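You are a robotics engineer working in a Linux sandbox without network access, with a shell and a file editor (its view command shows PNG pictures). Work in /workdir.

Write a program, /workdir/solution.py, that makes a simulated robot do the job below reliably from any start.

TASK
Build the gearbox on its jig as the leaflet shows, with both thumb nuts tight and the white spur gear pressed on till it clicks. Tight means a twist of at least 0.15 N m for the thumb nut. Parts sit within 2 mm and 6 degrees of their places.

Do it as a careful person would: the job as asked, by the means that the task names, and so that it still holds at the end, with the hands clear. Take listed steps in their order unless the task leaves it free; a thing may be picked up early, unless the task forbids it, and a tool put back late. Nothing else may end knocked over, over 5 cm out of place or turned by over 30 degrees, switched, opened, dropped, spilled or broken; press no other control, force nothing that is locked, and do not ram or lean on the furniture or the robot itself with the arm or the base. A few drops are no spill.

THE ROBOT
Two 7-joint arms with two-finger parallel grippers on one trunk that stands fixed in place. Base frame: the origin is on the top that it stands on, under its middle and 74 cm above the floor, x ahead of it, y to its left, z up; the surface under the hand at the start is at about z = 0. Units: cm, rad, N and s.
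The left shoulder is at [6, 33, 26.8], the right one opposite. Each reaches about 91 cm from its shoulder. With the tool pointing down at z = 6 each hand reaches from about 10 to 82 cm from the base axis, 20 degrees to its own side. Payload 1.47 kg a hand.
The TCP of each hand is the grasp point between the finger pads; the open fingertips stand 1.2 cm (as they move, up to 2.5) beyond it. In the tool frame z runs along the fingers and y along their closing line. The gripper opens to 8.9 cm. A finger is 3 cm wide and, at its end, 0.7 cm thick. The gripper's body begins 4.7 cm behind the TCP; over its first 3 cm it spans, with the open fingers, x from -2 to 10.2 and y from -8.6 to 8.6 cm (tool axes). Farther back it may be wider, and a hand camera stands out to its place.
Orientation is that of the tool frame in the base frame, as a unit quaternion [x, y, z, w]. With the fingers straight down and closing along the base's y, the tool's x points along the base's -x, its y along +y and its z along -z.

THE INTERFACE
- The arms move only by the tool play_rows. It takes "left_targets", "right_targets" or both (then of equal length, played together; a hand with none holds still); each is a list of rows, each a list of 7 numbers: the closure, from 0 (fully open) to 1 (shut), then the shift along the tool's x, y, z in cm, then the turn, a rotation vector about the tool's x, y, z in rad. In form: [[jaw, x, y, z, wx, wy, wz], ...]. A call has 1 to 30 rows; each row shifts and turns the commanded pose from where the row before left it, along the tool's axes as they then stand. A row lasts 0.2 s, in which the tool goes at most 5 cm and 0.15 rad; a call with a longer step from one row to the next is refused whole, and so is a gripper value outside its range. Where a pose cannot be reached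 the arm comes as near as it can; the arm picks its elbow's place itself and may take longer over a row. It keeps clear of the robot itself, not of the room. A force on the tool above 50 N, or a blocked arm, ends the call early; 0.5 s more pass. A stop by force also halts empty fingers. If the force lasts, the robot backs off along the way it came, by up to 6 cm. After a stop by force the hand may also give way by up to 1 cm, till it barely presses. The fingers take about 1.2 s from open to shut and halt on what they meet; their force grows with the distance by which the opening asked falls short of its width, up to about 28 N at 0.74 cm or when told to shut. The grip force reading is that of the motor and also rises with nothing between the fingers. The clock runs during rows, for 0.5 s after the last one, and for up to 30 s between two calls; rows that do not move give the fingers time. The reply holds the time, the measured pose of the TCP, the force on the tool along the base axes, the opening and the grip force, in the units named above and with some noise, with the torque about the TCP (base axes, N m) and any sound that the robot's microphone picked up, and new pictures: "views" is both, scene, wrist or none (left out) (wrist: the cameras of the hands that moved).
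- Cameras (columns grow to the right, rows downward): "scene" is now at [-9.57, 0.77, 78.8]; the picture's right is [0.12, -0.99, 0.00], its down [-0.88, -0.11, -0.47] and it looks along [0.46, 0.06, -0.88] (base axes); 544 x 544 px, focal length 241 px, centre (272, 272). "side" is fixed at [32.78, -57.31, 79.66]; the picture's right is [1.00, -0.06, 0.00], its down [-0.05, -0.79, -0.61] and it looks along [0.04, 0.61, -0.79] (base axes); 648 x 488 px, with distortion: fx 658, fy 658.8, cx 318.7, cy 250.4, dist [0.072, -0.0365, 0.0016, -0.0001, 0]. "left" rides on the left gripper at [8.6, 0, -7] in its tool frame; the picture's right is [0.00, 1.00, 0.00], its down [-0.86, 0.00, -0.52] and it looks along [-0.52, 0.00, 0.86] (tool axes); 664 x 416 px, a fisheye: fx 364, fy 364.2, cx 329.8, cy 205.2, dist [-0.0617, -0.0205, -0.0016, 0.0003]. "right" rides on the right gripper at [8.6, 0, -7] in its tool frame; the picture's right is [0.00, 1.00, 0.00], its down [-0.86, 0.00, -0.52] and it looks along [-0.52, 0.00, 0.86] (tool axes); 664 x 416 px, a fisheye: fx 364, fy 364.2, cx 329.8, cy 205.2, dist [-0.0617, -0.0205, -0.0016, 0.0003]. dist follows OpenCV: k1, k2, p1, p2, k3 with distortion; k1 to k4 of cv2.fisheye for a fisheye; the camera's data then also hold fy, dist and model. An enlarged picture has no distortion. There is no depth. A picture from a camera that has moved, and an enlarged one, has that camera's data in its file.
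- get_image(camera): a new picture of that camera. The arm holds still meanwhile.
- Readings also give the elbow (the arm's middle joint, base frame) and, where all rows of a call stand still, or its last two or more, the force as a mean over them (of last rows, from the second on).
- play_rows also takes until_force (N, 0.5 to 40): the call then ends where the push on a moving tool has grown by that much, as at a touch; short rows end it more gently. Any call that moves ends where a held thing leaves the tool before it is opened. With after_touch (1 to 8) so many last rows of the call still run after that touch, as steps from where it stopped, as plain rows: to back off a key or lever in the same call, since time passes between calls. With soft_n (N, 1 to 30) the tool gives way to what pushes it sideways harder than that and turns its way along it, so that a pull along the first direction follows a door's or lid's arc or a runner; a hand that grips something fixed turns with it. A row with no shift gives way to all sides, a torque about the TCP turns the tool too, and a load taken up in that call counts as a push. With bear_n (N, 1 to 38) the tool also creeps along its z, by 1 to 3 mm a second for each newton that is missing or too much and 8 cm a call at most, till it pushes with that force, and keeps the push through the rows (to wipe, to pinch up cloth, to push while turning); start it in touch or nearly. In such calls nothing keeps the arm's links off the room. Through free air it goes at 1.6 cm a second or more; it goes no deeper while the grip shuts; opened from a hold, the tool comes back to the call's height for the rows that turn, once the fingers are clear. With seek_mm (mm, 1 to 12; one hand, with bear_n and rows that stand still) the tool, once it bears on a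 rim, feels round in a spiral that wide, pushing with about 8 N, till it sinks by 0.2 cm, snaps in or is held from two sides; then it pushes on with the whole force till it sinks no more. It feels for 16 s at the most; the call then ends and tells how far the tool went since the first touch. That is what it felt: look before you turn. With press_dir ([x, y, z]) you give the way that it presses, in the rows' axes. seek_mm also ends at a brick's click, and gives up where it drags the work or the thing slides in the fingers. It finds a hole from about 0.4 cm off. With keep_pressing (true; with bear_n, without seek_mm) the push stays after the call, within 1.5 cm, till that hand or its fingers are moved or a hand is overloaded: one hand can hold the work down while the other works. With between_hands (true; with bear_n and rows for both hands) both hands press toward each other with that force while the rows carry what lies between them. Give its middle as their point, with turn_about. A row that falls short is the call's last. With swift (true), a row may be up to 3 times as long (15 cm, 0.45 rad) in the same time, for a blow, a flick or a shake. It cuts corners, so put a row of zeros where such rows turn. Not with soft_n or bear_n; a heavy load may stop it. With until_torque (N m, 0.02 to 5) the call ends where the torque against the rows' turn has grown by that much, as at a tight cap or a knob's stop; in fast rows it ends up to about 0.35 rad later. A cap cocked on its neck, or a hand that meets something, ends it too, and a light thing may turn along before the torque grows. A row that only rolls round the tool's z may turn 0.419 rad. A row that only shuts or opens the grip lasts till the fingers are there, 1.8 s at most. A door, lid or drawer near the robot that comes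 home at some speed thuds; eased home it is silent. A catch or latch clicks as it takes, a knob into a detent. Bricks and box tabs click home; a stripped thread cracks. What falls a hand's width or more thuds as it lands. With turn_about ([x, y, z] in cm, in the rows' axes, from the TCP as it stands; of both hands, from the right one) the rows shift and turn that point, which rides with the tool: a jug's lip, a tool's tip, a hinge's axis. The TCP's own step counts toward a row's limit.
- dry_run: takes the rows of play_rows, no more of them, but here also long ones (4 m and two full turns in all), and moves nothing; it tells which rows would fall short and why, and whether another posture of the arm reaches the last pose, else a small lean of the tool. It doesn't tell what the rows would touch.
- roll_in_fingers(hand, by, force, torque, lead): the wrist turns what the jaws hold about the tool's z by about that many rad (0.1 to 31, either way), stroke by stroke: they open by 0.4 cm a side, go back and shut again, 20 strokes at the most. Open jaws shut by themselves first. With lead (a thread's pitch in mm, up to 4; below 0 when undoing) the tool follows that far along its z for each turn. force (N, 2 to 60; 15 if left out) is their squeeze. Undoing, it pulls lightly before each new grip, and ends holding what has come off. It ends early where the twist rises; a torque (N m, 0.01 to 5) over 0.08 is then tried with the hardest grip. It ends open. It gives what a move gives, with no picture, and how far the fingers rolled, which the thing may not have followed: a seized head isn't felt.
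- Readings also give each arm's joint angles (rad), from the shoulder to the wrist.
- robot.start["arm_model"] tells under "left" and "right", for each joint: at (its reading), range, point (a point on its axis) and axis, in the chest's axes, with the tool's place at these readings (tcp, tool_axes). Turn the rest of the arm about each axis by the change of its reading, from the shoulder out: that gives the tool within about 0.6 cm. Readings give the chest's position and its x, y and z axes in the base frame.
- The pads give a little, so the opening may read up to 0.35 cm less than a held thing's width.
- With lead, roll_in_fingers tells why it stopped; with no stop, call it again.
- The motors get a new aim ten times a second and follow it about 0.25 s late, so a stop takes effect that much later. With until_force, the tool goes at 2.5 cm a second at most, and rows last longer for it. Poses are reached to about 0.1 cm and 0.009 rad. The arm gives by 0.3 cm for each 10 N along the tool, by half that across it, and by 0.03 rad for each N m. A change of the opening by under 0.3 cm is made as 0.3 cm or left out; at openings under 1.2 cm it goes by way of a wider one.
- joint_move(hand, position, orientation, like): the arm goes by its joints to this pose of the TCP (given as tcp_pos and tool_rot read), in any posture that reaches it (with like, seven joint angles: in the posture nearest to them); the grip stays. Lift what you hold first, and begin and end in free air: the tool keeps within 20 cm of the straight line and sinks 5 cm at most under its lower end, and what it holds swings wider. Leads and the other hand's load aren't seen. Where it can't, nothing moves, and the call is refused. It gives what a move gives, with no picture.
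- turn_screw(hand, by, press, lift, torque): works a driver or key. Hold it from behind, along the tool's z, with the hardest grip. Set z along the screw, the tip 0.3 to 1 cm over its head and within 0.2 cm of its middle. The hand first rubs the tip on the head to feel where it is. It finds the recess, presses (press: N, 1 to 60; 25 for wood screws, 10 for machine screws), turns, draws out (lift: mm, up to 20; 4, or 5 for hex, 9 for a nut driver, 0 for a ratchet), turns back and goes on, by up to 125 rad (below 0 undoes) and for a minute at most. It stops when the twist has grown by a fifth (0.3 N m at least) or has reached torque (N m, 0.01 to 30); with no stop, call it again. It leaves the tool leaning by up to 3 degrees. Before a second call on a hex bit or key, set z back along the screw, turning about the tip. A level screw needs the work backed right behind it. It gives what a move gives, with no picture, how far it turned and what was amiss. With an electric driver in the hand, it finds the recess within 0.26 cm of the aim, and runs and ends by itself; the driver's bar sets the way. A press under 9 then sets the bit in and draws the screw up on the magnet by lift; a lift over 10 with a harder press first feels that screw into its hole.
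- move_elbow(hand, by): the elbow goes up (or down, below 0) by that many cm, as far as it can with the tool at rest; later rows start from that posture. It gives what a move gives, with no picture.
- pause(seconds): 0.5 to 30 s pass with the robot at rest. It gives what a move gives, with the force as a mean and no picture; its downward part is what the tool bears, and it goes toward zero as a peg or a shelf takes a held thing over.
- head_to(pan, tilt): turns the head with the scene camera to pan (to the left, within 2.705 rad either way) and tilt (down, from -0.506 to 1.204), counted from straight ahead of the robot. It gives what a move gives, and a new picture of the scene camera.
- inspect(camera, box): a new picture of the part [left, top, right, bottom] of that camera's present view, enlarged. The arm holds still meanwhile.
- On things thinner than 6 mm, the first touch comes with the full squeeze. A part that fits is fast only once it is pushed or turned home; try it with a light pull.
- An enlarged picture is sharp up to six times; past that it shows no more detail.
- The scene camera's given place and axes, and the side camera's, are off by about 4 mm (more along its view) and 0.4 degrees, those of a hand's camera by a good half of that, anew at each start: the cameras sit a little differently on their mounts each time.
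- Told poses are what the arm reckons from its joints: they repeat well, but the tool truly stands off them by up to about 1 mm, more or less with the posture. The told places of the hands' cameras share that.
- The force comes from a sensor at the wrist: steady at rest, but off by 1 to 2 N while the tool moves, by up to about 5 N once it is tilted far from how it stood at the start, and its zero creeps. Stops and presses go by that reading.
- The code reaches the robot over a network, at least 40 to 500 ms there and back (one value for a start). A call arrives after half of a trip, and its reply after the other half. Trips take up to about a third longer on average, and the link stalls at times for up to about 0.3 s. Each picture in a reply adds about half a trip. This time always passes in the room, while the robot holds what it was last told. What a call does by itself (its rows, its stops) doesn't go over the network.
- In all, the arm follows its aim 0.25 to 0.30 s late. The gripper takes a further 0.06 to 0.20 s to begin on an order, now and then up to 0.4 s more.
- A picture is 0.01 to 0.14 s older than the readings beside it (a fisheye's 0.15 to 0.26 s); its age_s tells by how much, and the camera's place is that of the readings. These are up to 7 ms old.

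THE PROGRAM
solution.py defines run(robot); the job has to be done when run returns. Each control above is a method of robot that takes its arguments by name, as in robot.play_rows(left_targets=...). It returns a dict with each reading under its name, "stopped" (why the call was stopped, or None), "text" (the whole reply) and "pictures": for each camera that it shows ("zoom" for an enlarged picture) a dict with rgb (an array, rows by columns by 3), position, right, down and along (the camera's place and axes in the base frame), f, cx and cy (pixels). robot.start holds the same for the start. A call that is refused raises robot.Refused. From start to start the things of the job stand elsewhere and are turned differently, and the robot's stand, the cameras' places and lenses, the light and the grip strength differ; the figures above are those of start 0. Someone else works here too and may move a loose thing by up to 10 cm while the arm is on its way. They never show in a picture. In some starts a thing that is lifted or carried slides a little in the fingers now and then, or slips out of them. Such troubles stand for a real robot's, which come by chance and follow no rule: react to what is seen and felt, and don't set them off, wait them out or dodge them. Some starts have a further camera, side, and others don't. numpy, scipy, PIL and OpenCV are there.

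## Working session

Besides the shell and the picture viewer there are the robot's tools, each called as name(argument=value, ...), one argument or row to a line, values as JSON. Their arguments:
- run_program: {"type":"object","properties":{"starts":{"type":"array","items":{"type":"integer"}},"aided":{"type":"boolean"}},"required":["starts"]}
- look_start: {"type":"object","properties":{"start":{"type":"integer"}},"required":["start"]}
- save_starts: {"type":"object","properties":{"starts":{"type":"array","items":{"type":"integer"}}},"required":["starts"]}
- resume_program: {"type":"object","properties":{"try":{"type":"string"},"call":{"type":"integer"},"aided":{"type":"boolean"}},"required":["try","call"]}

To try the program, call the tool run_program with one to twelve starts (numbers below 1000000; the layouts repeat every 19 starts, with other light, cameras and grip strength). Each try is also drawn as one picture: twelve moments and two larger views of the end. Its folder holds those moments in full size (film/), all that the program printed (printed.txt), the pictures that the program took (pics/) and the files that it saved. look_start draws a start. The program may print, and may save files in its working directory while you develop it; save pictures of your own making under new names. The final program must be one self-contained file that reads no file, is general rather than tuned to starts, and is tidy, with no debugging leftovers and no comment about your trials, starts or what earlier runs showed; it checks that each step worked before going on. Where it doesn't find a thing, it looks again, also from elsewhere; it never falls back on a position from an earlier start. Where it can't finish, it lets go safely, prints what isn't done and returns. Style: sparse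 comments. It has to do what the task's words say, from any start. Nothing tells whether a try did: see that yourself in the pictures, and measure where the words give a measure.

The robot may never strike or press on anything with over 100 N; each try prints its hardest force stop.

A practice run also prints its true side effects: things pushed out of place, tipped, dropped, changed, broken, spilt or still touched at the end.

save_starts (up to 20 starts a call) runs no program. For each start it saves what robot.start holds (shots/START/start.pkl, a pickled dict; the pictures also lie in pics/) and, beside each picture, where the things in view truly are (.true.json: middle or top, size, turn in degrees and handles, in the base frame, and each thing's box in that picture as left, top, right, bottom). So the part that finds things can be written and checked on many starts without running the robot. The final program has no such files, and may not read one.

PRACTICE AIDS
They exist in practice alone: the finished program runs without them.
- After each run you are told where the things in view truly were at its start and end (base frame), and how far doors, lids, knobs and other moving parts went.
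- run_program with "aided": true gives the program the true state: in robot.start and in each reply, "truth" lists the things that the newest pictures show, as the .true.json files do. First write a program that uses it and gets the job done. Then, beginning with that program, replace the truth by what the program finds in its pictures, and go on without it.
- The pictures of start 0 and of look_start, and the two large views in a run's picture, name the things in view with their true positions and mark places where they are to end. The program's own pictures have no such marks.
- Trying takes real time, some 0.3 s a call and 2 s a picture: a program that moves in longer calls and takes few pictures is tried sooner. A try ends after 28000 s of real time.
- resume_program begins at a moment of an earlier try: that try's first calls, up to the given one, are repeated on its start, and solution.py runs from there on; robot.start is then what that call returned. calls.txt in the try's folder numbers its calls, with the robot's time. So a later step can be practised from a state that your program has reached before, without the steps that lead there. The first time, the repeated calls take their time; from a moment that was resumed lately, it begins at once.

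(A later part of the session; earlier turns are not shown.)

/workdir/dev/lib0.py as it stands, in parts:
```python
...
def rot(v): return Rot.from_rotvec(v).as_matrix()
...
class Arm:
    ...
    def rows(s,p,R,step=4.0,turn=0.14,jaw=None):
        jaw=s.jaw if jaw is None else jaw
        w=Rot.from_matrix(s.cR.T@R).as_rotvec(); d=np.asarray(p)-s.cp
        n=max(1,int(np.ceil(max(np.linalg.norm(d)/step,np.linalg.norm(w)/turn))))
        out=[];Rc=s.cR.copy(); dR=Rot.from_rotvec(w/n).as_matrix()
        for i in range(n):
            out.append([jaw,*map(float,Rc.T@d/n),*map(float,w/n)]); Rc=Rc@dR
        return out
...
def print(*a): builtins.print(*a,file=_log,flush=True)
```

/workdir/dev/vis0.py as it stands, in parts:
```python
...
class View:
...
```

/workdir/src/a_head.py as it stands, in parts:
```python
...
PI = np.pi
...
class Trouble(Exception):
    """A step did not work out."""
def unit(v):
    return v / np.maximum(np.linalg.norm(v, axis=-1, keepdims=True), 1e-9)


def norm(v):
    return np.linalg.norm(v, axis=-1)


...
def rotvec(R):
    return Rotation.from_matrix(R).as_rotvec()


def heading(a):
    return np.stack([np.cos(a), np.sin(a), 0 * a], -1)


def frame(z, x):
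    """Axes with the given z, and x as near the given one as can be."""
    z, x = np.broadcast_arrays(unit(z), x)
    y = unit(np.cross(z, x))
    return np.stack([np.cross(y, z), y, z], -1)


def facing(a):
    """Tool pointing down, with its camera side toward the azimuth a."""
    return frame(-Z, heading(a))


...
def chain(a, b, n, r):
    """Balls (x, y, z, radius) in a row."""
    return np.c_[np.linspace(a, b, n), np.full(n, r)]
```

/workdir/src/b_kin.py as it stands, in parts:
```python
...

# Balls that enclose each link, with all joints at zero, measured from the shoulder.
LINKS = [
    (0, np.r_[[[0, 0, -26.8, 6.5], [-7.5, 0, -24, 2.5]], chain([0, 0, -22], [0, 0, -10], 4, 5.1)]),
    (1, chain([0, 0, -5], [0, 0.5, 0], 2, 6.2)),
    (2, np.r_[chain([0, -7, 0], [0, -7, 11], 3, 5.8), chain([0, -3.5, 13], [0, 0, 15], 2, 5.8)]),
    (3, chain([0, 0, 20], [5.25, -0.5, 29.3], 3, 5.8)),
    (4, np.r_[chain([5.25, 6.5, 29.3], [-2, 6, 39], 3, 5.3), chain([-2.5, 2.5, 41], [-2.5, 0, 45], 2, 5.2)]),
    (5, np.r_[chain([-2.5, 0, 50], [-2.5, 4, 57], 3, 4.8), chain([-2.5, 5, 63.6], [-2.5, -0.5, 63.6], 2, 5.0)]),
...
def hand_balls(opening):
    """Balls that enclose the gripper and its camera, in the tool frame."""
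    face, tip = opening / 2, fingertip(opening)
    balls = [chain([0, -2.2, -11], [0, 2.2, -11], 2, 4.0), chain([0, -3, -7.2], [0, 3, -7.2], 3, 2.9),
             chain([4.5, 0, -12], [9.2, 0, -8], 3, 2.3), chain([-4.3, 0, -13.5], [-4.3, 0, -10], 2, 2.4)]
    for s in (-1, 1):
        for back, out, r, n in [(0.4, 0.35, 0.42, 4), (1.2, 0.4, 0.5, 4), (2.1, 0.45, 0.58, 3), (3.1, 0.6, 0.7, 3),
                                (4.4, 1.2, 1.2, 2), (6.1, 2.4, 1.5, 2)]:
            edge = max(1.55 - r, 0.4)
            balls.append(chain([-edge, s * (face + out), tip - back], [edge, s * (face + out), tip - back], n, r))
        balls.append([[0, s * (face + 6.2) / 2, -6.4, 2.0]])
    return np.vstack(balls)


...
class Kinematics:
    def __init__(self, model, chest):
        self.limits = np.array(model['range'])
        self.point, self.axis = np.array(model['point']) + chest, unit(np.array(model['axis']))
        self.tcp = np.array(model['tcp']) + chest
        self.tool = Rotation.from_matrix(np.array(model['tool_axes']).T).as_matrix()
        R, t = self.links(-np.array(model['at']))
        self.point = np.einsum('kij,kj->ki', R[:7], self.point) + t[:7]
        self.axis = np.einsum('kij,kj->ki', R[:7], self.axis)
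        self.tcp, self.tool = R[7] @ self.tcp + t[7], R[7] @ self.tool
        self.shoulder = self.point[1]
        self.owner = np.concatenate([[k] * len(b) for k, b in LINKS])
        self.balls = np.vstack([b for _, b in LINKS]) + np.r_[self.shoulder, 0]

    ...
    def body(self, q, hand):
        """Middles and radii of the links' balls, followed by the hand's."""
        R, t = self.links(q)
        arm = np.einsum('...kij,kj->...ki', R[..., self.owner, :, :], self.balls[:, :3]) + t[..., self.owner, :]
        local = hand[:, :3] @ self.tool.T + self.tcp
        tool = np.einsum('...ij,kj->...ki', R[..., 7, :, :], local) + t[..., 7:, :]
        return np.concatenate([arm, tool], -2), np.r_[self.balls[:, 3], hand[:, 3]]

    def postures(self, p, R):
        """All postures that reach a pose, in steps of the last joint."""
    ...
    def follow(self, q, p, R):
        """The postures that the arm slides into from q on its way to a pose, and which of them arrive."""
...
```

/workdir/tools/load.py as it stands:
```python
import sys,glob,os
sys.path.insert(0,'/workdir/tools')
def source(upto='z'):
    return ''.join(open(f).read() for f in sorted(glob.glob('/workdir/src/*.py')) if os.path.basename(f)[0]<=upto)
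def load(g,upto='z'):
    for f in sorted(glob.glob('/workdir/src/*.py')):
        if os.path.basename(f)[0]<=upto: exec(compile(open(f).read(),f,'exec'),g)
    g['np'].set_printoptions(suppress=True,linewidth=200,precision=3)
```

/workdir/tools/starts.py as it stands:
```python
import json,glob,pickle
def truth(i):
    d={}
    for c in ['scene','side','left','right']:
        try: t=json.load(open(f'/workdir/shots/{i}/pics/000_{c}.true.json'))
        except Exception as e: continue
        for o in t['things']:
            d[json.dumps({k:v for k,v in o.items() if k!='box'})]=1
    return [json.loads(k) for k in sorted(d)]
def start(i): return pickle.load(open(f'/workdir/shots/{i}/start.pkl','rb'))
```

View /workdir/view/a.png

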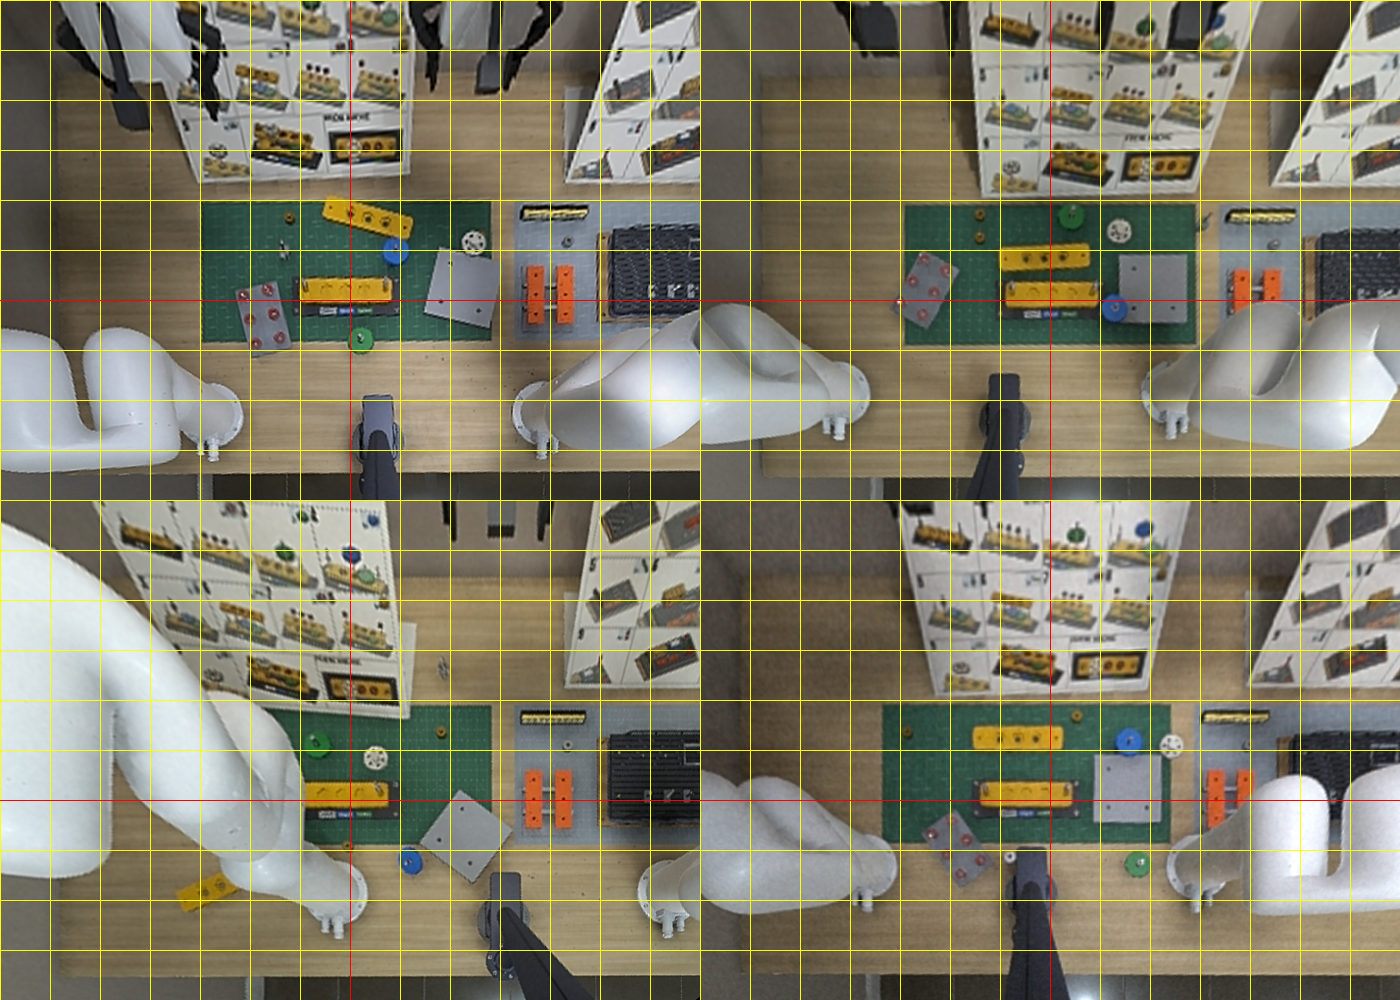

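```bash
cd /workdir && python3 - <<'EOF'
import sys,glob,pickle; sys.path.insert(0,'/workdir/tools')
from load import load; load(globals(),'b')
from starts import *
np.set_printoptions(precision=4)
for f in sorted(glob.glob('runs/006_start0/*.pkl'))[::2]+sorted(glob.glob('runs/009_start0/*.pkl'))[::3]:
    r=pickle.load(open(f,'rb'))
    if 'last' not in r: continue
    c=list(r['pictures'].values())[0]; l=r['last']; R=Rotation.from_quat(l['right_tool_rot']).as_matrix(); p=np.array(l['right_tcp_pos'])
    print(f[5:],p,np.round(R.T@(c['position']-p),2),R.T@c['along'],R.T@c['right'],round(c['f']),c.get('age_s'))
EOF
```

```text
006_start0/brg0.pkl [25.47 22.21  8.99] [ 8.48  0.06 -7.01] [-0.5171 -0.0003  0.8559] [-0.0018  1.     -0.0007] 2477 0.191
006_start0/fing0.pkl [22.02 -7.92  4.04] [ 8.46 -0.02 -6.99] [-0.5166 -0.0001  0.8562] [0.0012 1.     0.0008] 364 0.191
006_start0/fing25.pkl [22.01 -8.03  4.04] [ 8.51 -0.01 -7.06] [-0.5167 -0.0003  0.8561] [0.0014 1.     0.001 ] 364 0.189
006_start0/fing65.pkl [21.91 -8.05  3.98] [ 8.54  0.   -7.06] [-0.5164 -0.0002  0.8563] [0.0011 1.     0.0008] 364 0.183
006_start0/fing90.pkl [21.96 -8.03  4.04] [ 8.5   0.08 -7.06] [-0.5159 -0.0005  0.8566] [-0.0012  1.     -0.0001] 364 0.188
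006_start0/idl1.pkl [28.58 -3.75 13.01] [ 8.6   0.02 -7.02] [-0.5182  0.0004  0.8551] [ 0.0003  1.     -0.0002] 1446 0.197
006_start0/inp1.pkl [28.84 17.92 12.97] [ 8.59  0.09 -7.04] [-0.5182  0.0005  0.8553] [-0.0005  1.     -0.0008] 1650 0.204
006_start0/jig1.pkl [20.86  4.83 13.01] [ 8.58  0.06 -7.07] [-0.5168  0.0012  0.8561] [ 0.0018  1.     -0.0004] 963 0.19
006_start0/nut1.pkl [36.33 17.2  12.99] [ 8.59  0.07 -7.05] [-0.5173  0.0018  0.8558] [ 0.001   1.     -0.0016] 2477 0.199
006_start0/out1.pkl [11.7   3.31 13.04] [ 8.6   0.07 -7.06] [-0.5182 -0.0003  0.8553] [0.0006 1.     0.0007] 1456 0.178
006_start0/plate1.pkl [36.18  1.68 12.97] [ 8.6   0.04 -7.03] [-0.5174  0.0014  0.8557] [ 0.0021  1.     -0.0003] 1336 0.179
006_start0/post1.pkl [20.92 -2.81 13.02] [ 8.57  0.09 -7.07] [-0.5187 -0.0001  0.855 ] [0.0015 1.     0.0009] 1203 0.177
006_start0/spur1.pkl [ 30.48 -18.99  12.97] [ 8.59  0.06 -7.06] [-0.5174  0.0009  0.8558] [ 0.0014  1.     -0.0003] 1446 0.18
009_start0/b0b.pkl [29.47  2.4  11.02] [ 8.47 -0.   -7.01] [-0.517  0.001  0.856] [ 0.0016  1.     -0.0002] 1377 0.203
009_start0/b1d.pkl [29.5   5.9  13.03] [ 8.47  0.01 -7.05] [-0.5154 -0.0012  0.857 ] [-0.0002  1.      0.0013] 1710 0.201
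009_start0/n0.pkl [29.48 13.51 10.99] [ 8.49 -0.   -7.01] [-0.5176  0.0005  0.8556] [0.0017 1.     0.0006] 1335 0.186
009_start0/n3.pkl [29.49 13.56  9.26] [ 8.64 -0.   -7.02] [-0.5182 -0.001   0.8554] [-0.0014  1.      0.0002] 1251 0.177
009_start0/p1.pkl [29.54  6.03 11.04] [ 8.48  0.   -6.99] [-0.5183 -0.0014  0.8552] [-0.0009  1.      0.0011] 454 0.185
```

```bash
cd /workdir && python3 - <<'EOF'
s=open('src/b_kin.py').read()
s=s.replace("# Balls that enclose each link, with all joints at zero, measured from the shoulder.","# Balls round the left arm's links, from its shoulder, with all joints at zero. The right arm mirrors it.")
s=s.replace("chain([5.25, 6.5, 29.3], [-2, 6, 39], 3, 5.3), chain([-2.5, 2.5, 41], [-2.5, 0, 45], 2, 5.2)","chain([5.25, 6.5, 29.3], [-2.5, 6.5, 41], 3, 5.4), chain([-2.5, 2.5, 43], [-2.5, 0, 46], 2, 5.2)")
s=s.replace("chain([-4.3, 0, -13.5], [-4.3, 0, -10], 2, 2.4)","chain([-4.3, 0, -11.5], [-4.3, 0, -8.6], 2, 2.3)")
s=s.replace("""        self.balls = np.vstack([b for _, b in LINKS]) + np.r_[self.shoulder, 0]""","""        self.balls = np.vstack([b for _, b in LINKS]) * [1, np.sign(self.shoulder[1]), 1, 1] + np.r_[self.shoulder, 0]""")
open('src/b_kin.py','w').write(s)
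EOF
cat > src/c_solid.py <<'EOF'


# ---------------------------------------------------------------- solids

def block(middle, half, corner=0.0, R=np.eye(3)):
    """A box with rounded upright edges, as one row: middle, half sizes, corner radius, axes."""
    return np.r_[middle, half, corner, R.ravel()][None]


def drum(r, z0, z1, x=0.0, y=0.0):
    return block([x, y, (z0 + z1) / 2], [r, r, (z1 - z0) / 2], r)


def moved(solids, p, R):
    axes = R @ solids[:, 7:].reshape(-1, 3, 3)
    return np.c_[solids[:, :3] @ R.T + p, solids[:, 3:7], axes.reshape(-1, 9)]


def inside_axes(points, solids, shift=True):
    axes = solids[:, 7:].reshape(-1, 3, 3)
    local = (points @ axes.transpose(1, 0, 2).reshape(3, -1)).reshape(points.shape[:-1] + (-1, 3))
    return local - np.einsum('mi,mij->mj', solids[:, :3], axes) if shift else local


def corner_distance(a, b):
    return np.hypot(np.maximum(a, 0), np.maximum(b, 0)) + np.minimum(np.maximum(a, b), 0)


def outline_distance(local, solids):
    r = solids[:, 6]
    return corner_distance(np.abs(local[..., 0]) - solids[:, 3] + r, np.abs(local[..., 1]) - solids[:, 4] + r) - r


def distance(points, solids):
    """Signed distance from each point to the nearest solid."""
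    local = inside_axes(points, solids)
    return corner_distance(outline_distance(local, solids), np.abs(local[..., 2]) - solids[:, 5]).min(-1, initial=99)


def hidden(points, eye, solids, skin=0.03):
    """Which points have a solid between them and the eye."""
    a, d = inside_axes(points, solids), inside_axes(unit(eye - points), solids, False)
    ends = (np.array([-1, 1])[:, None, None] * (solids[:, 5] - skin) - a[..., 2]) / (d[..., 2] + 1e-9)
    enter, leave = np.maximum(ends.min(0), 0), np.minimum(ends.max(0), norm(eye - points)[:, None])
    nearest = np.clip(-dot(a[..., :2], d[..., :2]) / (dot(d[..., :2], d[..., :2]) + 1e-9), enter, leave)
    t = np.stack([enter, nearest, leave])[..., None]
    return ((outline_distance(a + t * d, solids).min(0) < -skin) & (leave > enter)).any(1)


def behind_balls(points, eye, middles, radii):
    ray, to = unit(points - eye), middles - eye
    along = ray @ to.T
    return ((dot(to, to) - along ** 2 < radii ** 2) & (along > 0) & (along < norm(points - eye)[:, None])).any(1)


MAST = np.vstack([drum(5.3, 0, 3.2), drum(3.6, 3, 7.5), block([-1.9, 0, 8.9], [9.3, 2.45, 1.8], 0.6),
                  block([-8.2, 0, 41], [1.8, 1.8, 32], 1.8, rot(-0.245 * Y)), drum(8, 68, 86, -12)])
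BENCH = block([0, 0, -50], [300, 300, 50])


def wall(point, normal):
    """The half space behind a plane."""
    return block(np.asarray(point) - 100 * normal, [400, 400, 100], 0, frame(normal, normal[[1, 2, 0]] + 0.1))
EOF
cat > src/f_arm.py <<'EOF'


# ---------------------------------------------------------------- moving an arm

FULL_OPENING = 8.88
CAMERA_PLACE = np.array([8.58, 0, -7.0])
CAMERA_AXES = frame(np.array([-0.517, 0, 0.856]), Y)
TRAVEL_HEIGHT = 6.8
JOINT_WEIGHT = np.array([1, 1.2, 0.7, 0.8, 0.5, 0.5, 0.25])


class Lost(Trouble):
    """The held part has left the fingers."""


class Arm:
    def __init__(self, robot, side, world):
        self.robot, self.side, self.world = robot, side, world
        self.kin = Kinematics(robot.start['arm_model'][side], np.array(robot.start['chest position']))
        self.lens = robot.start['pictures'][side]
        self.mount = np.zeros(6)
        self.calibrated = False
        self.held = None
        self.refused = []
        self.random = np.random.default_rng(1)
        self.read(robot.start)
        self.jaw = float(np.clip(1 - self.opening / FULL_OPENING, 0, 1))
        self.resync()
        self.parked = np.array([0, -0.75, 0, 2.1, 0, 1.79, 0])
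        owner = np.r_[self.kin.owner, [7] * len(hand_balls(0))]
        self.pairs = np.nonzero((owner[:, None] + 4 <= owner) & (owner[:, None] < 4) | (owner[:, None] == 4) & (owner == 7))

    def read(self, reply):
        self.reply = reply
        self.p = np.array(reply[self.side + '_tcp_pos'])
        self.R = Rotation.from_quat(reply[self.side + '_tool_rot']).as_matrix()
        self.q = np.array(reply[self.side + '_joint angles'])
        self.force = np.array(reply[self.side + '_contact_force'])
        self.opening = reply[self.side + '_grip_width']

    def resync(self):
        self.aim, self.aim_R = self.p.copy(), self.R.copy()

    def hand(self, opening=None):
        balls = hand_balls(self.opening if opening is None else opening)
        return balls if self.held is None else np.r_[balls, self.held.balls()]

    def balls(self):
        return self.kin.body(self.q, self.hand())

    def clearance(self, Q, hand, solids, hand_too=True):
        """How much room each posture has to spare. In free air the hand needs more than at work."""
        C, r = self.kin.body(Q, hand)
        links, base = len(self.kin.owner), int((self.kin.owner < 2).sum())
        end = len(r) if hand_too else links
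        margin = np.where(np.arange(len(r)) < links, 1.3, np.maximum(1.0, 0.3 * r))
        room = (distance(C[:, base:end], solids) - (r + margin)[base:end]).min(1)
        if hand_too:
            room = np.minimum(room, (C[:, links:, 2] - r[links:]).min(1) - TRAVEL_HEIGHT)
        i, j = self.pairs
        room = np.minimum(room, (norm(C[:, i] - C[:, j]) - r[i] - r[j]).min(1) - 0.3)
        other, ro = self.other.balls()
        other, ro = other[ro > 1.4], ro[ro > 1.4]
        apart = np.sqrt(np.maximum(dot(C, C)[:, base:, None] + dot(other, other) - 2 * C[:, base:] @ other.T, 0))
        return np.minimum(room, (apart - ro - r[base:, None]).min((1, 2)) - 1.0)

    def posture(self, p, R, hand, solids, then=(), start=None):
        """The cost and the best posture at a pose in free air, from which the poses in `then` can be reached too."""
        start = self.q if start is None else start
        near, arrives = self.kin.follow(start[None], p, R)
        Q = np.r_[near[arrives], self.kin.postures(p, R)]
        cost = (0.5 * norm((Q - start) * JOINT_WEIGHT) + 0.2 * Q[:, 2] ** 2 + 0.12 * Q[:, 4] ** 2
                + 3 * np.maximum(0.35 - self.kin.room(Q), 0))
        for q in self.refused:
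            cost += 6 * np.exp(-norm(Q - q) ** 2 / 0.3)
        order = np.argsort(cost)
        for some in (order[:12:2], order[12::3]):
            if not len(some):
                continue
            room, low = self.clearance(Q[some], hand, solids), Q[some]
            for pose in then:
                low, arrives = self.kin.follow(low, *pose)
                room = np.minimum(room, np.where(arrives, self.clearance(low, hand, solids, False), -9))
            total = np.where(room > 0, cost[some] + 0.25 * np.maximum(2 - room, 0), np.inf)
            if np.isfinite(total.min()):
                return total.min(), Q[some][total.argmin()]
        return np.inf, None

    def route(self, goal, direct=True):
        """Postures between which the joints can go straight, ending at the goal."""
        hand, solids = self.hand(), self.world.solids()
        least = min(0, *self.clearance(np.array([self.q, goal]), hand, solids)) - 0.1

        def free(a, b):
            n = int(norm((a - b) * JOINT_WEIGHT) / 0.035) + 3
            return all(self.clearance(Q, hand, solids).min() >= least for Q in (np.linspace(a, b, 6), np.linspace(a, b, n)))

        if direct and free(self.q, goal):
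            return [goal]
        ends = []
        for q in (self.q, goal):
            p, R = self.kin.pose(q)
            raised = [self.kin.follow(q[None], p + up * Z, R) for up in (3, 8, 16, 26)]
            ends.append([[q]] + [[q, r[0]] for r, arrives in raised if arrives[0] and free(q, r[0])])
        for n in range(400):
            for tree in ends:
                branch = tree[self.random.integers(len(tree))]
                toward = self.parked if n % 3 == 0 else (self.q + goal) / 2
                q = branch[-1] + self.random.random() * (toward - branch[-1]) + self.random.normal(0, 0.1 + n / 500, 7)
                if n and self.kin.room(q) > 0.1 and free(branch[-1], q):
                    tree.append(branch + [q])
            pairs = [(a, b) for a in ends[0] for b in ends[1] if n == 0 or a is ends[0][-1] or b is ends[1][-1]]
            paths = [a + b[::-1] for a, b in pairs if len(a + b) > 2]
            paths.sort(key=lambda path: norm(np.diff(path, axis=0) * JOINT_WEIGHT).sum())
            for path in paths[:25 if n == 0 else 2]:
                if all(free(a, b) for a, b in zip(path, path[1:])):
                    return path[1:]
        raise Trouble('no free way for the %s arm' % self.side)

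    def hop(self, goal):
        p, R = self.kin.pose(goal)
        way = self.kin.pose(np.linspace(self.q, goal, 9))[0]
        if norm(way - np.linspace(way[0], way[-1], 9)).max() > 10 or way[:, 2].min() < min(way[0, 2], p[2]) - 3:
            self.hop((self.q + goal) / 2)
            return self.hop(goal)
        reply = self.robot.joint_move(hand=self.side, position=p.tolist(), like=goal.tolist(),
                                      orientation=Rotation.from_matrix(R).as_quat().tolist())
        self.aim, self.aim_R = p, R
        self.after(reply)
        if reply['stopped']:
            raise Trouble('the %s arm was stopped: %s' % (self.side, reply['stopped']))

    def travel(self, goal):
        for attempt in range(3):
            try:
                for q in self.route(goal, attempt == 0):
                    self.hop(q)
                return
            except self.robot.Refused:
                pass
        self.refused.append(goal)
        raise Trouble('the %s arm refuses a posture' % self.side)

    def park(self):
        if norm(self.q - self.parked) > 0.1:
            self.travel(self.parked)

    def after(self, reply):
        self.read(reply)
        if reply['stopped'] or 'out of reach' in reply['text']:
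            self.aim = self.p.copy()
            if 'lies on the row' not in reply['text']:
                self.resync()
        if self.held is not None and self.jaw == 1 and self.opening < 0.3:
            raise Lost('the %s slipped out' % self.held.kind.name)

    def rows_to(self, p, R, step):
        turn, shift = rotvec(self.aim_R.T @ R), p - self.aim
        n = int(max(norm(shift) / step, norm(turn) / 0.14)) + 1
        return [[self.jaw, *((self.aim_R @ rot(turn * k / n)).T @ shift / n).tolist(), *(turn / n).tolist()] for k in range(n)]

    def play(self, rows, **options):
        for first in range(0, len(rows), 30):
            reply = self.robot.play_rows(**{self.side + '_targets': rows[first:first + 30]}, **options)
            for row in rows[first:first + 30]:
                self.aim, self.aim_R = self.aim + self.aim_R @ row[1:4], self.aim_R @ rot(row[4:])
            self.after(reply)
            if reply['stopped']:
                break
        return reply

    def line(self, p, R=None, step=3.0, **options):
        return self.play(self.rows_to(p, self.aim_R if R is None else R, step), **options)

    def grip(self, opening):
        jaw = float(np.clip(1 - opening / FULL_OPENING, 0, 1))
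        if jaw != self.jaw:
            self.jaw = jaw
            self.play([[jaw, 0, 0, 0, 0, 0, 0]])

    def camera(self, p, R):
        return p + R @ (CAMERA_PLACE + self.mount[:3]), R @ rot(self.mount[3:]) @ CAMERA_AXES

    def look(self, point, half):
        """An enlarged picture round a point, from where the hand is."""
        eye, axes = self.camera(self.p, self.R)
        v = (point - eye) @ axes + 1e-6
        ring = unit(v) + np.tan(np.arcsin(min(half / norm(v), 0.8))) * heading(np.arange(8) * PI / 4) @ frame(v, X).T
        angle = np.arctan2(norm(ring[:, :2]), ring[:, 2])
        angle *= 1 + sum(k * angle ** (2 * i + 2) for i, k in enumerate(self.lens['dist']))
        uv = self.lens['f'] * angle[:, None] * unit(ring[:, :2]) + [self.lens['cx'], self.lens['cy']]
        size = np.array(self.lens['rgb'].shape[1::-1])
        box = np.r_[np.clip(uv.min(0), 0, size - 60), np.clip(uv.max(0), 60, size)]
        picture = self.robot.inspect(camera=self.side, box=[int(b) for b in box])['pictures']['zoom']
        return View(picture, self)
EOF
python3 - <<'EOF'
import sys; sys.path.insert(0,'/workdir/tools')
from load import load; load(globals(),'f')
from starts import *
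s=start(0)
for side in ('left','right'):
    k=Kinematics(s['arm_model'][side],np.array(s['chest position']))
    for q in ([0,-0.75,0,2.1,0,1.79,0],[0,-0.6,0,2.1,0,1.64,0],[0,-0.45,0,1.9,0,1.69,0]):
        q=np.array(q); C,r=k.body(q,hand_balls(8.88)); print(side,*k.pose(q),(C+r[:,None]).max(0),(C-r[:,None]).min(0))
EOF
```

```text
left [29.24  32.97  42.213] [[ 1.    -0.     0.002]
 [-0.    -1.    -0.   ]
 [ 0.002  0.    -1.   ]] [40.728 44.88  73.251] [-15.931  20.179  -6.5  ]
left [35.055 32.971 39.432] [[ 1.    -0.     0.002]
 [-0.    -1.    -0.   ]
 [ 0.002  0.    -1.   ]] [46.543 44.881 70.47 ] [-12.011  20.18   -6.5  ]
left [38.701 32.971 42.619] [[ 1.    -0.     0.002]
 [-0.    -1.    -0.   ]
 [ 0.002  0.    -1.   ]] [50.189 44.881 73.656] [-8.499 20.18  -6.5  ]
right [ 29.22  -33.021  42.218] [[ 1.     0.     0.002]
 [ 0.    -1.     0.   ]
 [ 0.002 -0.    -1.   ]] [ 40.708 -20.22   73.251] [-15.931 -44.92   -6.5  ]
right [ 35.035 -33.021  39.438] [[ 1.     0.     0.002]
 [ 0.    -1.     0.   ]
 [ 0.002 -0.    -1.   ]] [ 46.523 -20.22   70.471] [-12.011 -44.92   -6.5  ]
right [ 38.679 -33.021  42.626] [[ 1.     0.     0.002]
 [ 0.    -1.     0.   ]
 [ 0.002 -0.    -1.   ]] [ 50.167 -20.22   73.659] [ -8.499 -44.92   -6.5  ]
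```

```bash
cd /workdir && sed -i 's/self.parked = np.array(\[0, -0.75, 0, 2.1, 0, 1.79, 0\])/self.parked = np.array([0, -0.8, 0, 1.85, 0, 2.09, 0])/' src/f_arm.py && python3 - <<'EOF'
import sys,json; sys.path.insert(0,'/workdir/tools')
from load import load; load(globals(),'f')
from starts import *
k=Kinematics(start(0)['arm_model']['left'],np.array([0,0,26.8])); print(k.pose(np.array([0, -0.8, 0, 1.85, 0, 2.09, 0]))[0])
def px(c,P):
    d=np.array(P)-c['position']; v=np.array([d@c['right'],d@c['down'],d@c['along']]); 
    K=np.array([[c['f'],0,c['cx']],[0,c.get('fy',c['f']),c['cy']],[0,0,1]])
    u=cv2.projectPoints(v[None],np.zeros(3),np.zeros(3),K,np.array(c.get('dist',np.zeros(5))))[0].ravel(); return u
for i in range(19):
  s=start(i); T={o['name']:o for o in truth(i)}
  for cam in ('scene','side'):
    c=s['pictures'][cam]; hsv=cv2.cvtColor(cv2.GaussianBlur(c['rgb'],(0,0),0.7).astype(np.float32)/255,cv2.COLOR_RGB2HSV)
    t=json.load(open(f'shots/{i}/pics/000_{cam}.true.json'))['things']; out=[]
    for n in ('top plate','idler gear','output gear','spur gear','gear block','thumb nut'):
        o=[o for o in t if o['name']==n]
        if not o: out.append(' '*13); continue
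        l,tp,r,b=map(int,o[0]['box']); w,h=r-l,b-tp; roi=hsv[max(tp+h//5,0):b-h//5+1,max(l+w//5,0):r-w//5+1].reshape(-1,3)
        if not len(roi): out.append(' '*13); continue
        key=roi[:,2] if n in('spur gear',) else -roi[:,1] if n=='gear block' else roi[:,1]*roi[:,2]
        m=np.median(roi[key>=np.percentile(key,70)],0); out.append('%3d %.2f %.2f'%tuple(m))
    print('%2d %-5s'%(i,cam),' | '.join(out))
EOF
```

```text
[22.144 32.99  50.078]Traceback (most recent call last):
  File "<stdin>", line 17, in <module>
KeyError: 'box'
```

```bash
cd /workdir && head -c 700 shots/0/pics/000_scene.true.json; echo; head -c 500 shots/0/pics/000_side.true.json
```

```text
{"time_s": 0.0, "things": [{"name": "gearbox bearing", "centre": [19.7, 23.8, 1.7], "size": [2.2, 2.2, 0.7], "yaw": -77.0, "tilt": 0, "foot_top_z": [1.3, 2.0], "box": [211, 290, 218, 297]}, {"name": "gearbox bearing", "centre": [24.4, 24.9, 1.7], "size": [2.2, 2.2, 0.7], "yaw": -77.0, "tilt": 0, "foot_top_z": [1.3, 2.0], "box": [211, 278, 218, 284]}, {"name": "gearbox bearing", "centre": [29.0, 26.0, 1.7], "size": [2.2, 2.2, 0.7], "yaw": -77.0, "tilt": 0, "foot_top_z": [1.3, 2.0]}, {"name": "gearbox bearing", "centre": [20.8, 19.1, 1.7], "size": [2.2, 2.2, 0.7], "yaw": -77.0, "tilt": 0, "foot_top_z": [1.3, 2.0], "box": [225, 289, 232, 295]}, {"name": "gearbox bearing", "centre": [25.5, 20.2,
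{"time_s": 0.0, "things": [{"name": "gearbox bearing", "centre": [19.7, 23.8, 1.7], "size": [2.2, 2.2, 0.7], "yaw": -77.0, "tilt": 0, "foot_top_z": [1.3, 2.0], "box": [207, 152, 220, 163]}, {"name": "gearbox bearing", "centre": [24.4, 24.9, 1.7], "size": [2.2, 2.2, 0.7], "yaw": -77.0, "tilt": 0, "foot_top_z": [1.3, 2.0], "box": [235, 145, 248, 158]}, {"name": "gearbox bearing", "centre": [29.0, 26.0, 1.7], "size": [2.2, 2.2, 0.7], "yaw": -77.0, "tilt": 0, "foot_top_z": [1.3, 2.0], "box": [263, 1
```

```bash
cd /workdir && cat >> src/f_arm.py <<'EOF'

    def choose(self, options, hand, start=None, enough=5):
        """The cheapest of the options (cost, p, R, later poses), as (cost, posture, option)."""
        solids, best = self.world.solids(), (np.inf, None, None)
        now = self.R if start is None else self.kin.pose(start)[1]
        margin = hand[:, 3] + np.maximum(1.0, 0.3 * hand[:, 3])
        for option in sorted(options, key=lambda o: o[0] + 0.1 * norm(o[2][:, 0] - now[:, 0])):
            extra, p, R, then = option[:4]
            if enough <= 0 or extra > best[0]:
                break
            if (distance(hand[:, :3] @ R.T + p, solids) < margin).any():
                continue
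            cost, q = self.posture(p, R, hand, solids, then, start)
            enough -= q is not None
            if cost + extra < best[0]:
                best = (cost + extra, q, option)
        return best

    def vantage(self, point, reach=19.0, unlike=(), toward=None):
        """A posture from which the camera sees a point, from another side than the places in `unlike`."""
        solids, options = self.world.solids(), []
        blockers = [np.concatenate(v) for v in zip(self.other.balls(), (b[:8] for b in self.balls()))]
        for a in np.arange(24) * PI / 12:
            for lean, slant, far, cost in [(0, 0.55, 1, 0), (0, 0.35, 1.1, 0.15), (0, 0.8, 1.1, 0.3), (0.35, 0.8, 1.15, 0.6),
                                           (-0.4, 0.3, 1.3, 0.6), (0, 0.5, 1.45, 0.7), (0.6, 0.85, 1.5, 1.0), (-0.9, 0.25, 1.6, 1.2)]:
                eye = point + far * reach * (np.cos(slant) * Z + np.sin(slant) * heading(a))
                R = facing(a) @ rot(-lean * Y)
                cost += sum(3 * max(0, 0.55 - norm(unit(eye - point) - unit(e - point))) for e in unlike)
                if toward is not None:
                    cost += 0.4 * (1 - heading(a) @ toward)
                sight = point + unit(eye - point) * 4 + np.array([[0, 0, 0], [1.5, 0, 0], [-1.5, 0, 0], [0, 1.5, 0], [0, -1.5, 0]])
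                cost += 4 * (hidden(sight, eye, solids) | behind_balls(sight, eye, *blockers)).mean()
                options.append((cost, eye - R @ CAMERA_PLACE, R, ()))
        return self.choose(options, self.hand())
EOF
cat > dev/dbg.py <<'EOF'

# ---- development only
import builtins, pickle, time, traceback
np.set_printoptions(suppress=True, linewidth=200, precision=2)
_log = open('log.txt', 'w')
def log(*a): builtins.print(*a, file=_log, flush=True)
def extra(r):
    return [l[:150] for l in r['text'].split('\n') if not l.startswith(('time','left_','right_','chest','head pan')) and 'joints allow' not in l]
class Spy:
    def __init__(s, robot): s.robot=robot; s.start=robot.start; s.Refused=robot.Refused; s.n=0; s.last=robot.start; s.truth=robot.start.get('truth',[]); s.tag=''
    def __getattr__(s, name):
        def call(**k):
            t=time.time()
            try: r=getattr(s.robot,name)(**k)
            except s.Refused as e:
                log('   REFUSED',name,str(e)[:200],np.round(k.get('like',0),2)); raise
            s.n+=1
            if 'truth' in r and r['truth']: s.truth=r['truth']
            if 'time' in r and 'right_tcp_pos' in r: s.last=r
            if name in('inspect','get_image'):
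                pic=dict(list(r['pictures'].values())[0]); pic['rgb']=cv2.imencode('.png',pic['rgb'])[1]
                pickle.dump(dict(pic=pic,cam=k['camera'],last={a:b for a,b in s.last.items() if a not in('pictures','arm_model')},truth=r.get('truth'),tag=s.tag),open('p%04d.pkl'%s.n,'wb'))
                log('   [%d] pic'%s.n,k['camera'],s.tag)
            elif name=='joint_move':
                q=np.array(r[k['hand']+'_joint angles']); log('   [%d] t%.0f jm'%(s.n,r['time']),k['hand'][0],np.array(k['position']),q,*(['OFF',np.array(k['like'])] if np.abs(q-k['like']).max()>0.05 else []),*extra(r))
            elif name!='dry_run':
                h='left' if 'left_targets' in k or k.get('hand')=='left' else 'right'
                log('   [%d] t%.0f'%(s.n,r['time']),name[:5],h[0],np.array(r[h+'_tcp_pos']),'f',np.array(r[h+'_contact_force']),'w',r[h+'_grip_width'],{a:b for a,b in k.items() if 'targets' not in a and a!='hand'} or '',*[e.replace('the force on the tool changed by as much as was asked; the commanded pose now lies on the row','force')[:110] for e in extra(r)])
            return r
        return call
EOF
cat > dev/e8.py <<'EOF'
class View:
    def __init__(s,pic,arm=None): s.pic=pic; s.eye=np.array(pic['position'])
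class World:
    def __init__(s): s.S=[]
    def solids(s): return np.vstack(s.S)
def project(c,P):
    d=P-c['position']; return np.stack([d@c['right'],d@c['down']],-1)/(d@c['along'])[...,None]*c['f']+[c['cx'],c['cy']]
def find_jig(c):
    hsv=cv2.cvtColor(cv2.GaussianBlur(c['rgb'],(0,0),0.7).astype(np.float32)/255,cv2.COLOR_RGB2HSV)
    yel=((hsv[...,0]>33)&(hsv[...,0]<62)&(hsv[...,1]>0.6)&(hsv[...,2]>0.3)).astype(float); dark=((hsv[...,2]<0.35)&(hsv[...,1]<0.35)).astype(float)
    v,u=np.nonzero(yel); d=c['along']+np.outer(u+.5-c['cx'],c['right'])/c['f']+np.outer(v+.5-c['cy'],c['down'])/c['f']
    P=c['position']+d*((2.9-c['position'][2])/d[:,2])[:,None]; P[:,2]=0
    A=np.array([[x,y,2.9] for x in(-1.6,0,1.6) for y in np.linspace(-8,8,13)]); B=np.array([[x,y,0.8] for x in(-2,0,2) for y in(-10.2,10.2)]+[[-3.3,y,0.8] for y in(-9,-7,7,9)])
    def s(m,Q):
        uv=np.clip(project(c,Q).astype(int),0,543); return m[uv[...,1],uv[...,0]].mean(-1)
    sc=s(yel,P[:,None]+A)+0.5*s(dark,P[:,None]+B); return P[sc.argmax()],sc.max()
def run(robot):
    t0=time.time(); robot=Spy(robot); w=World(); L,R=Arm(robot,'left',w),Arm(robot,'right',w); L.other,R.other=R,L
    things={}
    def note():
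        for o in robot.truth: things[o['name']+str(np.round(np.array(o['centre'])))]=o
    note()
    C,r=[np.concatenate(v) for v in zip(L.balls(),R.balls(),L.kin.body(L.parked,L.hand()))]
    low=min(L.p[2],R.p[2])-3.5
    w.S=[MAST,BENCH,wall((C[:,1]+r).max()*Y+1.4*Y,-Y),wall((C[:,0]+r).max()*X+1.4*X,-X),block([80,0,0],[55,200,low])]
    R.park(); L.park()
    robot.tag='wide'; c=robot.get_image(camera='scene')['pictures']['scene']; note()
    J,sc=find_jig(c); log('jig',J,sc)
    for dx,dy in [(12,18),(12,-18),(-14,18),(-14,-18)]:
        uv=project(c,J+np.array([[dx+a,dy+b,0] for a in(-16,16) for b in(-20,20)])); box=np.clip(np.r_[uv.min(0),uv.max(0)],0,544)
        robot.tag='tile'; robot.inspect(camera='scene',box=[int(b) for b in box]); note()
    w.S=[MAST,BENCH,wall(J+57.5*Y,-Y),wall(J+44*X,-X),block(J+[0,0,4],[3.8,10.8,4]),block(J+[33.5,-64,13],[10,21,13.5])]
    lf=[o for o in things.values() if o['name']=='gearbox leaflet'][0]; Rl=rot(Z*np.radians(lf['yaw']+90)); f=np.array(lf['centre'])*[1,1,0]-9.65*Rl[:,0]
    Rt=Rl@rot(Y*0.3); w.S.append(block(f+Rt@[10,0,14],[10,21,14],0,Rt))
    todo=[o for o in things.values() if any(k in o['name'] for k in('idler','input','output','spur','thumb','top plate'))]+[o for o in things.values() if o['name']=='gearbox bearing'][:1]
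    todo.sort(key=lambda o:o['centre'][1])
    todo=[dict(name='jig',centre=J+[0,0,3])]+todo
    for o in todo:
        P=np.array(o['centre'],float); eyes=[]; t=time.time()
        arms=sorted((L,R),key=lambda a:abs(norm(a.kin.shoulder[:2]-P[:2])-42)+(12 if a is L else 0))
        try:
            for a in arms:
                a.other.park()
                if a.vantage(P)[1] is not None: break
            for k in range(4 if o['name']=='jig' else 2):
                t=time.time(); cost,q,opt=a.vantage(P,24 if o['name'] in('jig','top plate') else 19,eyes); log(o['name'],P,a.side,'cost %.2f plan %.2f'%(cost,time.time()-t))
                a.travel(q); robot.tag=o['name']; eyes.append(a.look(P+a.random.normal(0,.5,3),11 if o['name'] in('jig','top plate') else 4.5).eye)
        except Exception as e: log(traceback.format_exc())
    L.park(); R.park(); log('real',time.time()-t0)
EOF
cat src/a_head.py src/b_kin.py src/c_solid.py src/f_arm.py dev/dbg.py dev/e8.py > solution.py; python3 -c "import solution"; rm -f log.txt
```

```text
(no output)
```

run_program(
  starts=[11,1,13],
  aided=true,
)

```text
start 11: the program ran to its end; ended at 74 s after 54 calls; force stops 0; side effects: none; picture: runs/012_start11/film.png
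truly, at the start (base frame, cm): gearbox bearing middle [23.4, 20.2, 1.7], turned -118.0 degrees; gearbox bearing middle [27.7, 17.9, 1.7], turned -118.0 degrees; gearbox bearing middle [31.9, 15.7, 1.7], turned -118.0 degrees; gearbox bearing middle [21.2, 16.0, 1.7], turned -118.0 degrees; gearbox bearing middle [25.4, 13.7, 1.7], turned -118.0 degrees; gearbox bearing middle [29.6, 11.4, 1.7], turned -118.0 degrees; output gear middle [40.3, -13.0, 2.1], turned -170.0 degrees; idler gear middle [21.9, -21.1, 2.1], turned -170.0 degrees; input gear middle [38.3, -38.4, 2.6], turned -2.0 degrees; top plate middle [32.7, -7.8, 0.5], turned -87.0 degrees; thumb nut middle [36.5, 4.9, 0.6], turned -102.0 degrees; thumb nut middle [41.1, 4.9, 0.6], turned 72.0 degrees; spur gear middle [37.9, -22.6, 0.8], turned 171.0 degrees; gearbox leaflet middle [54.8, -16.3, 13.3], turned -89.0 degrees; bearing board middle [26.5, 15.8, 0.8], turned -118.0 degrees; gear block middle [26.3, -29.0, 0.6], turned -90.0 degrees
truly, at the end (base frame, cm): gearbox bearing middle [23.4, 20.2, 1.7], turned -118.0 degrees; gearbox bearing middle [27.7, 17.9, 1.7], turned -118.0 degrees; gearbox bearing middle [31.9, 15.7, 1.7], turned -118.0 degrees; gearbox bearing middle [21.2, 16.0, 1.7], turned -118.0 degrees; gearbox bearing middle [25.4, 13.7, 1.7], turned -118.0 degrees; gearbox bearing middle [29.6, 11.4, 1.7], turned -118.0 degrees; output gear middle [40.3, -13.0, 2.1], turned -170.0 degrees; idler gear middle [21.9, -21.1, 2.1], turned -170.0 degrees; input gear middle [38.3, -38.4, 2.6], turned -2.0 degrees; top plate middle [32.7, -7.8, 0.5], turned -87.0 degrees; thumb nut middle [36.5, 4.9, 0.6], turned -102.0 degrees; thumb nut middle [41.1, 4.9, 0.6], turned 72.0 degrees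; spur gear middle [37.9, -22.6, 0.8], turned 171.0 degrees

start 1: the program crashed; ended at 9 s after 9 calls; force stops 0; side effects: none; picture: runs/012_start1/film.png
truly, at the start (base frame, cm): gearbox bearing middle [22.3, 58.3, 1.7], turned -98.0 degrees; gearbox bearing middle [27.0, 57.7, 1.7], turned -98.0 degrees; gearbox bearing middle [31.8, 57.0, 1.7], turned -98.0 degrees; gearbox bearing middle [21.6, 53.5, 1.7], turned -98.0 degrees; gearbox bearing middle [26.4, 52.9, 1.7], turned -98.0 degrees; gearbox bearing middle [31.1, 52.3, 1.7], turned -98.0 degrees; output gear middle [34.9, 36.3, 2.1], turned -29.0 degrees; idler gear middle [12.0, 18.0, 1.8], turned 57.0 degrees; input gear middle [49.2, 11.4, 2.6], turned -5.0 degrees; top plate middle [7.6, 55.7, 0.5], turned -67.0 degrees; thumb nut middle [15.1, 30.6, 0.6], turned 32.0 degrees; thumb nut middle [37.7, 12.0, 0.6], turned -33.0 degrees; spur gear middle [32.8, 25.1, 0.8], turned -43.0 degrees; light bar middle [40.5, -10.0, 1.1], turned 0.0 degrees; sand board middle [24.0, -6.1, 1.7], turned 0.0 degrees; clamp nut middle [35.0, -13.0, 0.6], turned -90.0 degrees
truly, at the end (base frame, cm): gearbox bearing middle [22.3, 58.3, 1.7], turned -98.0 degrees; gearbox bearing middle [27.0, 57.7, 1.7], turned -98.0 degrees; gearbox bearing middle [31.8, 57.0, 1.7], turned -98.0 degrees; gearbox bearing middle [21.6, 53.5, 1.7], turned -98.0 degrees; gearbox bearing middle [26.4, 52.9, 1.7], turned -98.0 degrees; gearbox bearing middle [31.1, 52.3, 1.7], turned -98.0 degrees; output gear middle [34.9, 36.3, 2.1], turned -29.0 degrees; idler gear middle [12.0, 18.0, 1.8], turned 57.0 degrees; input gear middle [49.2, 11.4, 2.6], turned -5.0 degrees; top plate middle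 [7.6, 55.7, 0.5], turned -67.0 degrees; thumb nut middle [15.1, 30.6, 0.6], turned 32.0 degrees; thumb nut middle [37.7, 12.0, 0.6], turned -33.0 degrees; spur gear middle [32.8, 25.1, 0.8], turned -43.0 degrees
Traceback (most recent call last):
  File "solution.py", line 534, in run
    lf=[o for o in things.values() if o['name']=='gearbox leaflet'][0]; Rl=rot(Z*np.radians(lf['yaw']+90)); f=np.array(lf['centre'])*[1,1,0]-9.65*Rl[:,0]
       ~~~~~~~~~~~~~~~~~~~~~~~~~~~~~~~~~~~~~~~~~~~~~~~~~~~~~~~~~~~~^^^
IndexError: list index out of range

start 13: the program ran to its end; ended at 81 s after 54 calls; force stops 0; side effects: none; picture: runs/012_start13/film.png
truly, at the start (base frame, cm): gearbox bearing middle [22.1, 20.6, 1.7], turned -89.0 degrees; gearbox bearing middle [26.9, 20.6, 1.7], turned -89.0 degrees; gearbox bearing middle [31.7, 20.7, 1.7], turned -89.0 degrees; gearbox bearing middle [22.2, 15.8, 1.7], turned -89.0 degrees; gearbox bearing middle [27.0, 15.8, 1.7], turned -89.0 degrees; gearbox bearing middle [31.8, 15.9, 1.7], turned -89.0 degrees; output gear middle [35.0, -6.0, 2.1], turned -60.0 degrees; idler gear middle [22.4, -9.2, 1.8], turned -179.0 degrees; input gear middle [42.9, -0.3, 2.3], turned 10.0 degrees; top plate middle [43.4, -1.4, 0.5], turned -86.0 degrees; thumb nut middle [45.4, 15.9, 0.6], turned 160.0 degrees; thumb nut middle [36.6, 1.9, 0.6], turned -160.0 degrees; spur gear middle [35.0, -18.6, 1.6], turned 148.0 degrees; gear block middle [27.1, -24.2, 0.6], turned -92.0 degrees; bearing board middle [27.0, 18.2, 0.8], turned -89.0 degrees; gearbox leaflet middle [62.0, 3.2, 13.3], turned -87.0 degrees
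truly, at the end (base frame, cm): gearbox bearing middle [22.1, 20.6, 1.7], turned -89.0 degrees; gearbox bearing middle [26.9, 20.6, 1.7], turned -89.0 degrees; gearbox bearing middle [31.7, 20.7, 1.7], turned -89.0 degrees; gearbox bearing middle [22.2, 15.8, 1.7], turned -89.0 degrees; gearbox bearing middle [27.0, 15.8, 1.7], turned -89.0 degrees; gearbox bearing middle [31.8, 15.9, 1.7], turned -89.0 degrees; output gear middle [35.0, -6.0, 2.1], turned -60.0 degrees; idler gear middle [22.4, -9.2, 1.8], turned -179.0 degrees; input gear middle [42.9, -0.3, 2.3], turned 10.0 degrees; top plate middle [43.4, -1.4, 0.5], turned -86.0 degrees; thumb nut middle [45.4, 15.9, 0.6], turned 160.0 degrees; thumb nut middle [36.6, 1.9, 0.6], turned -160.0 degrees; spur gear middle [35.0, -18.6, 1.6], turned 148.0 degrees
```

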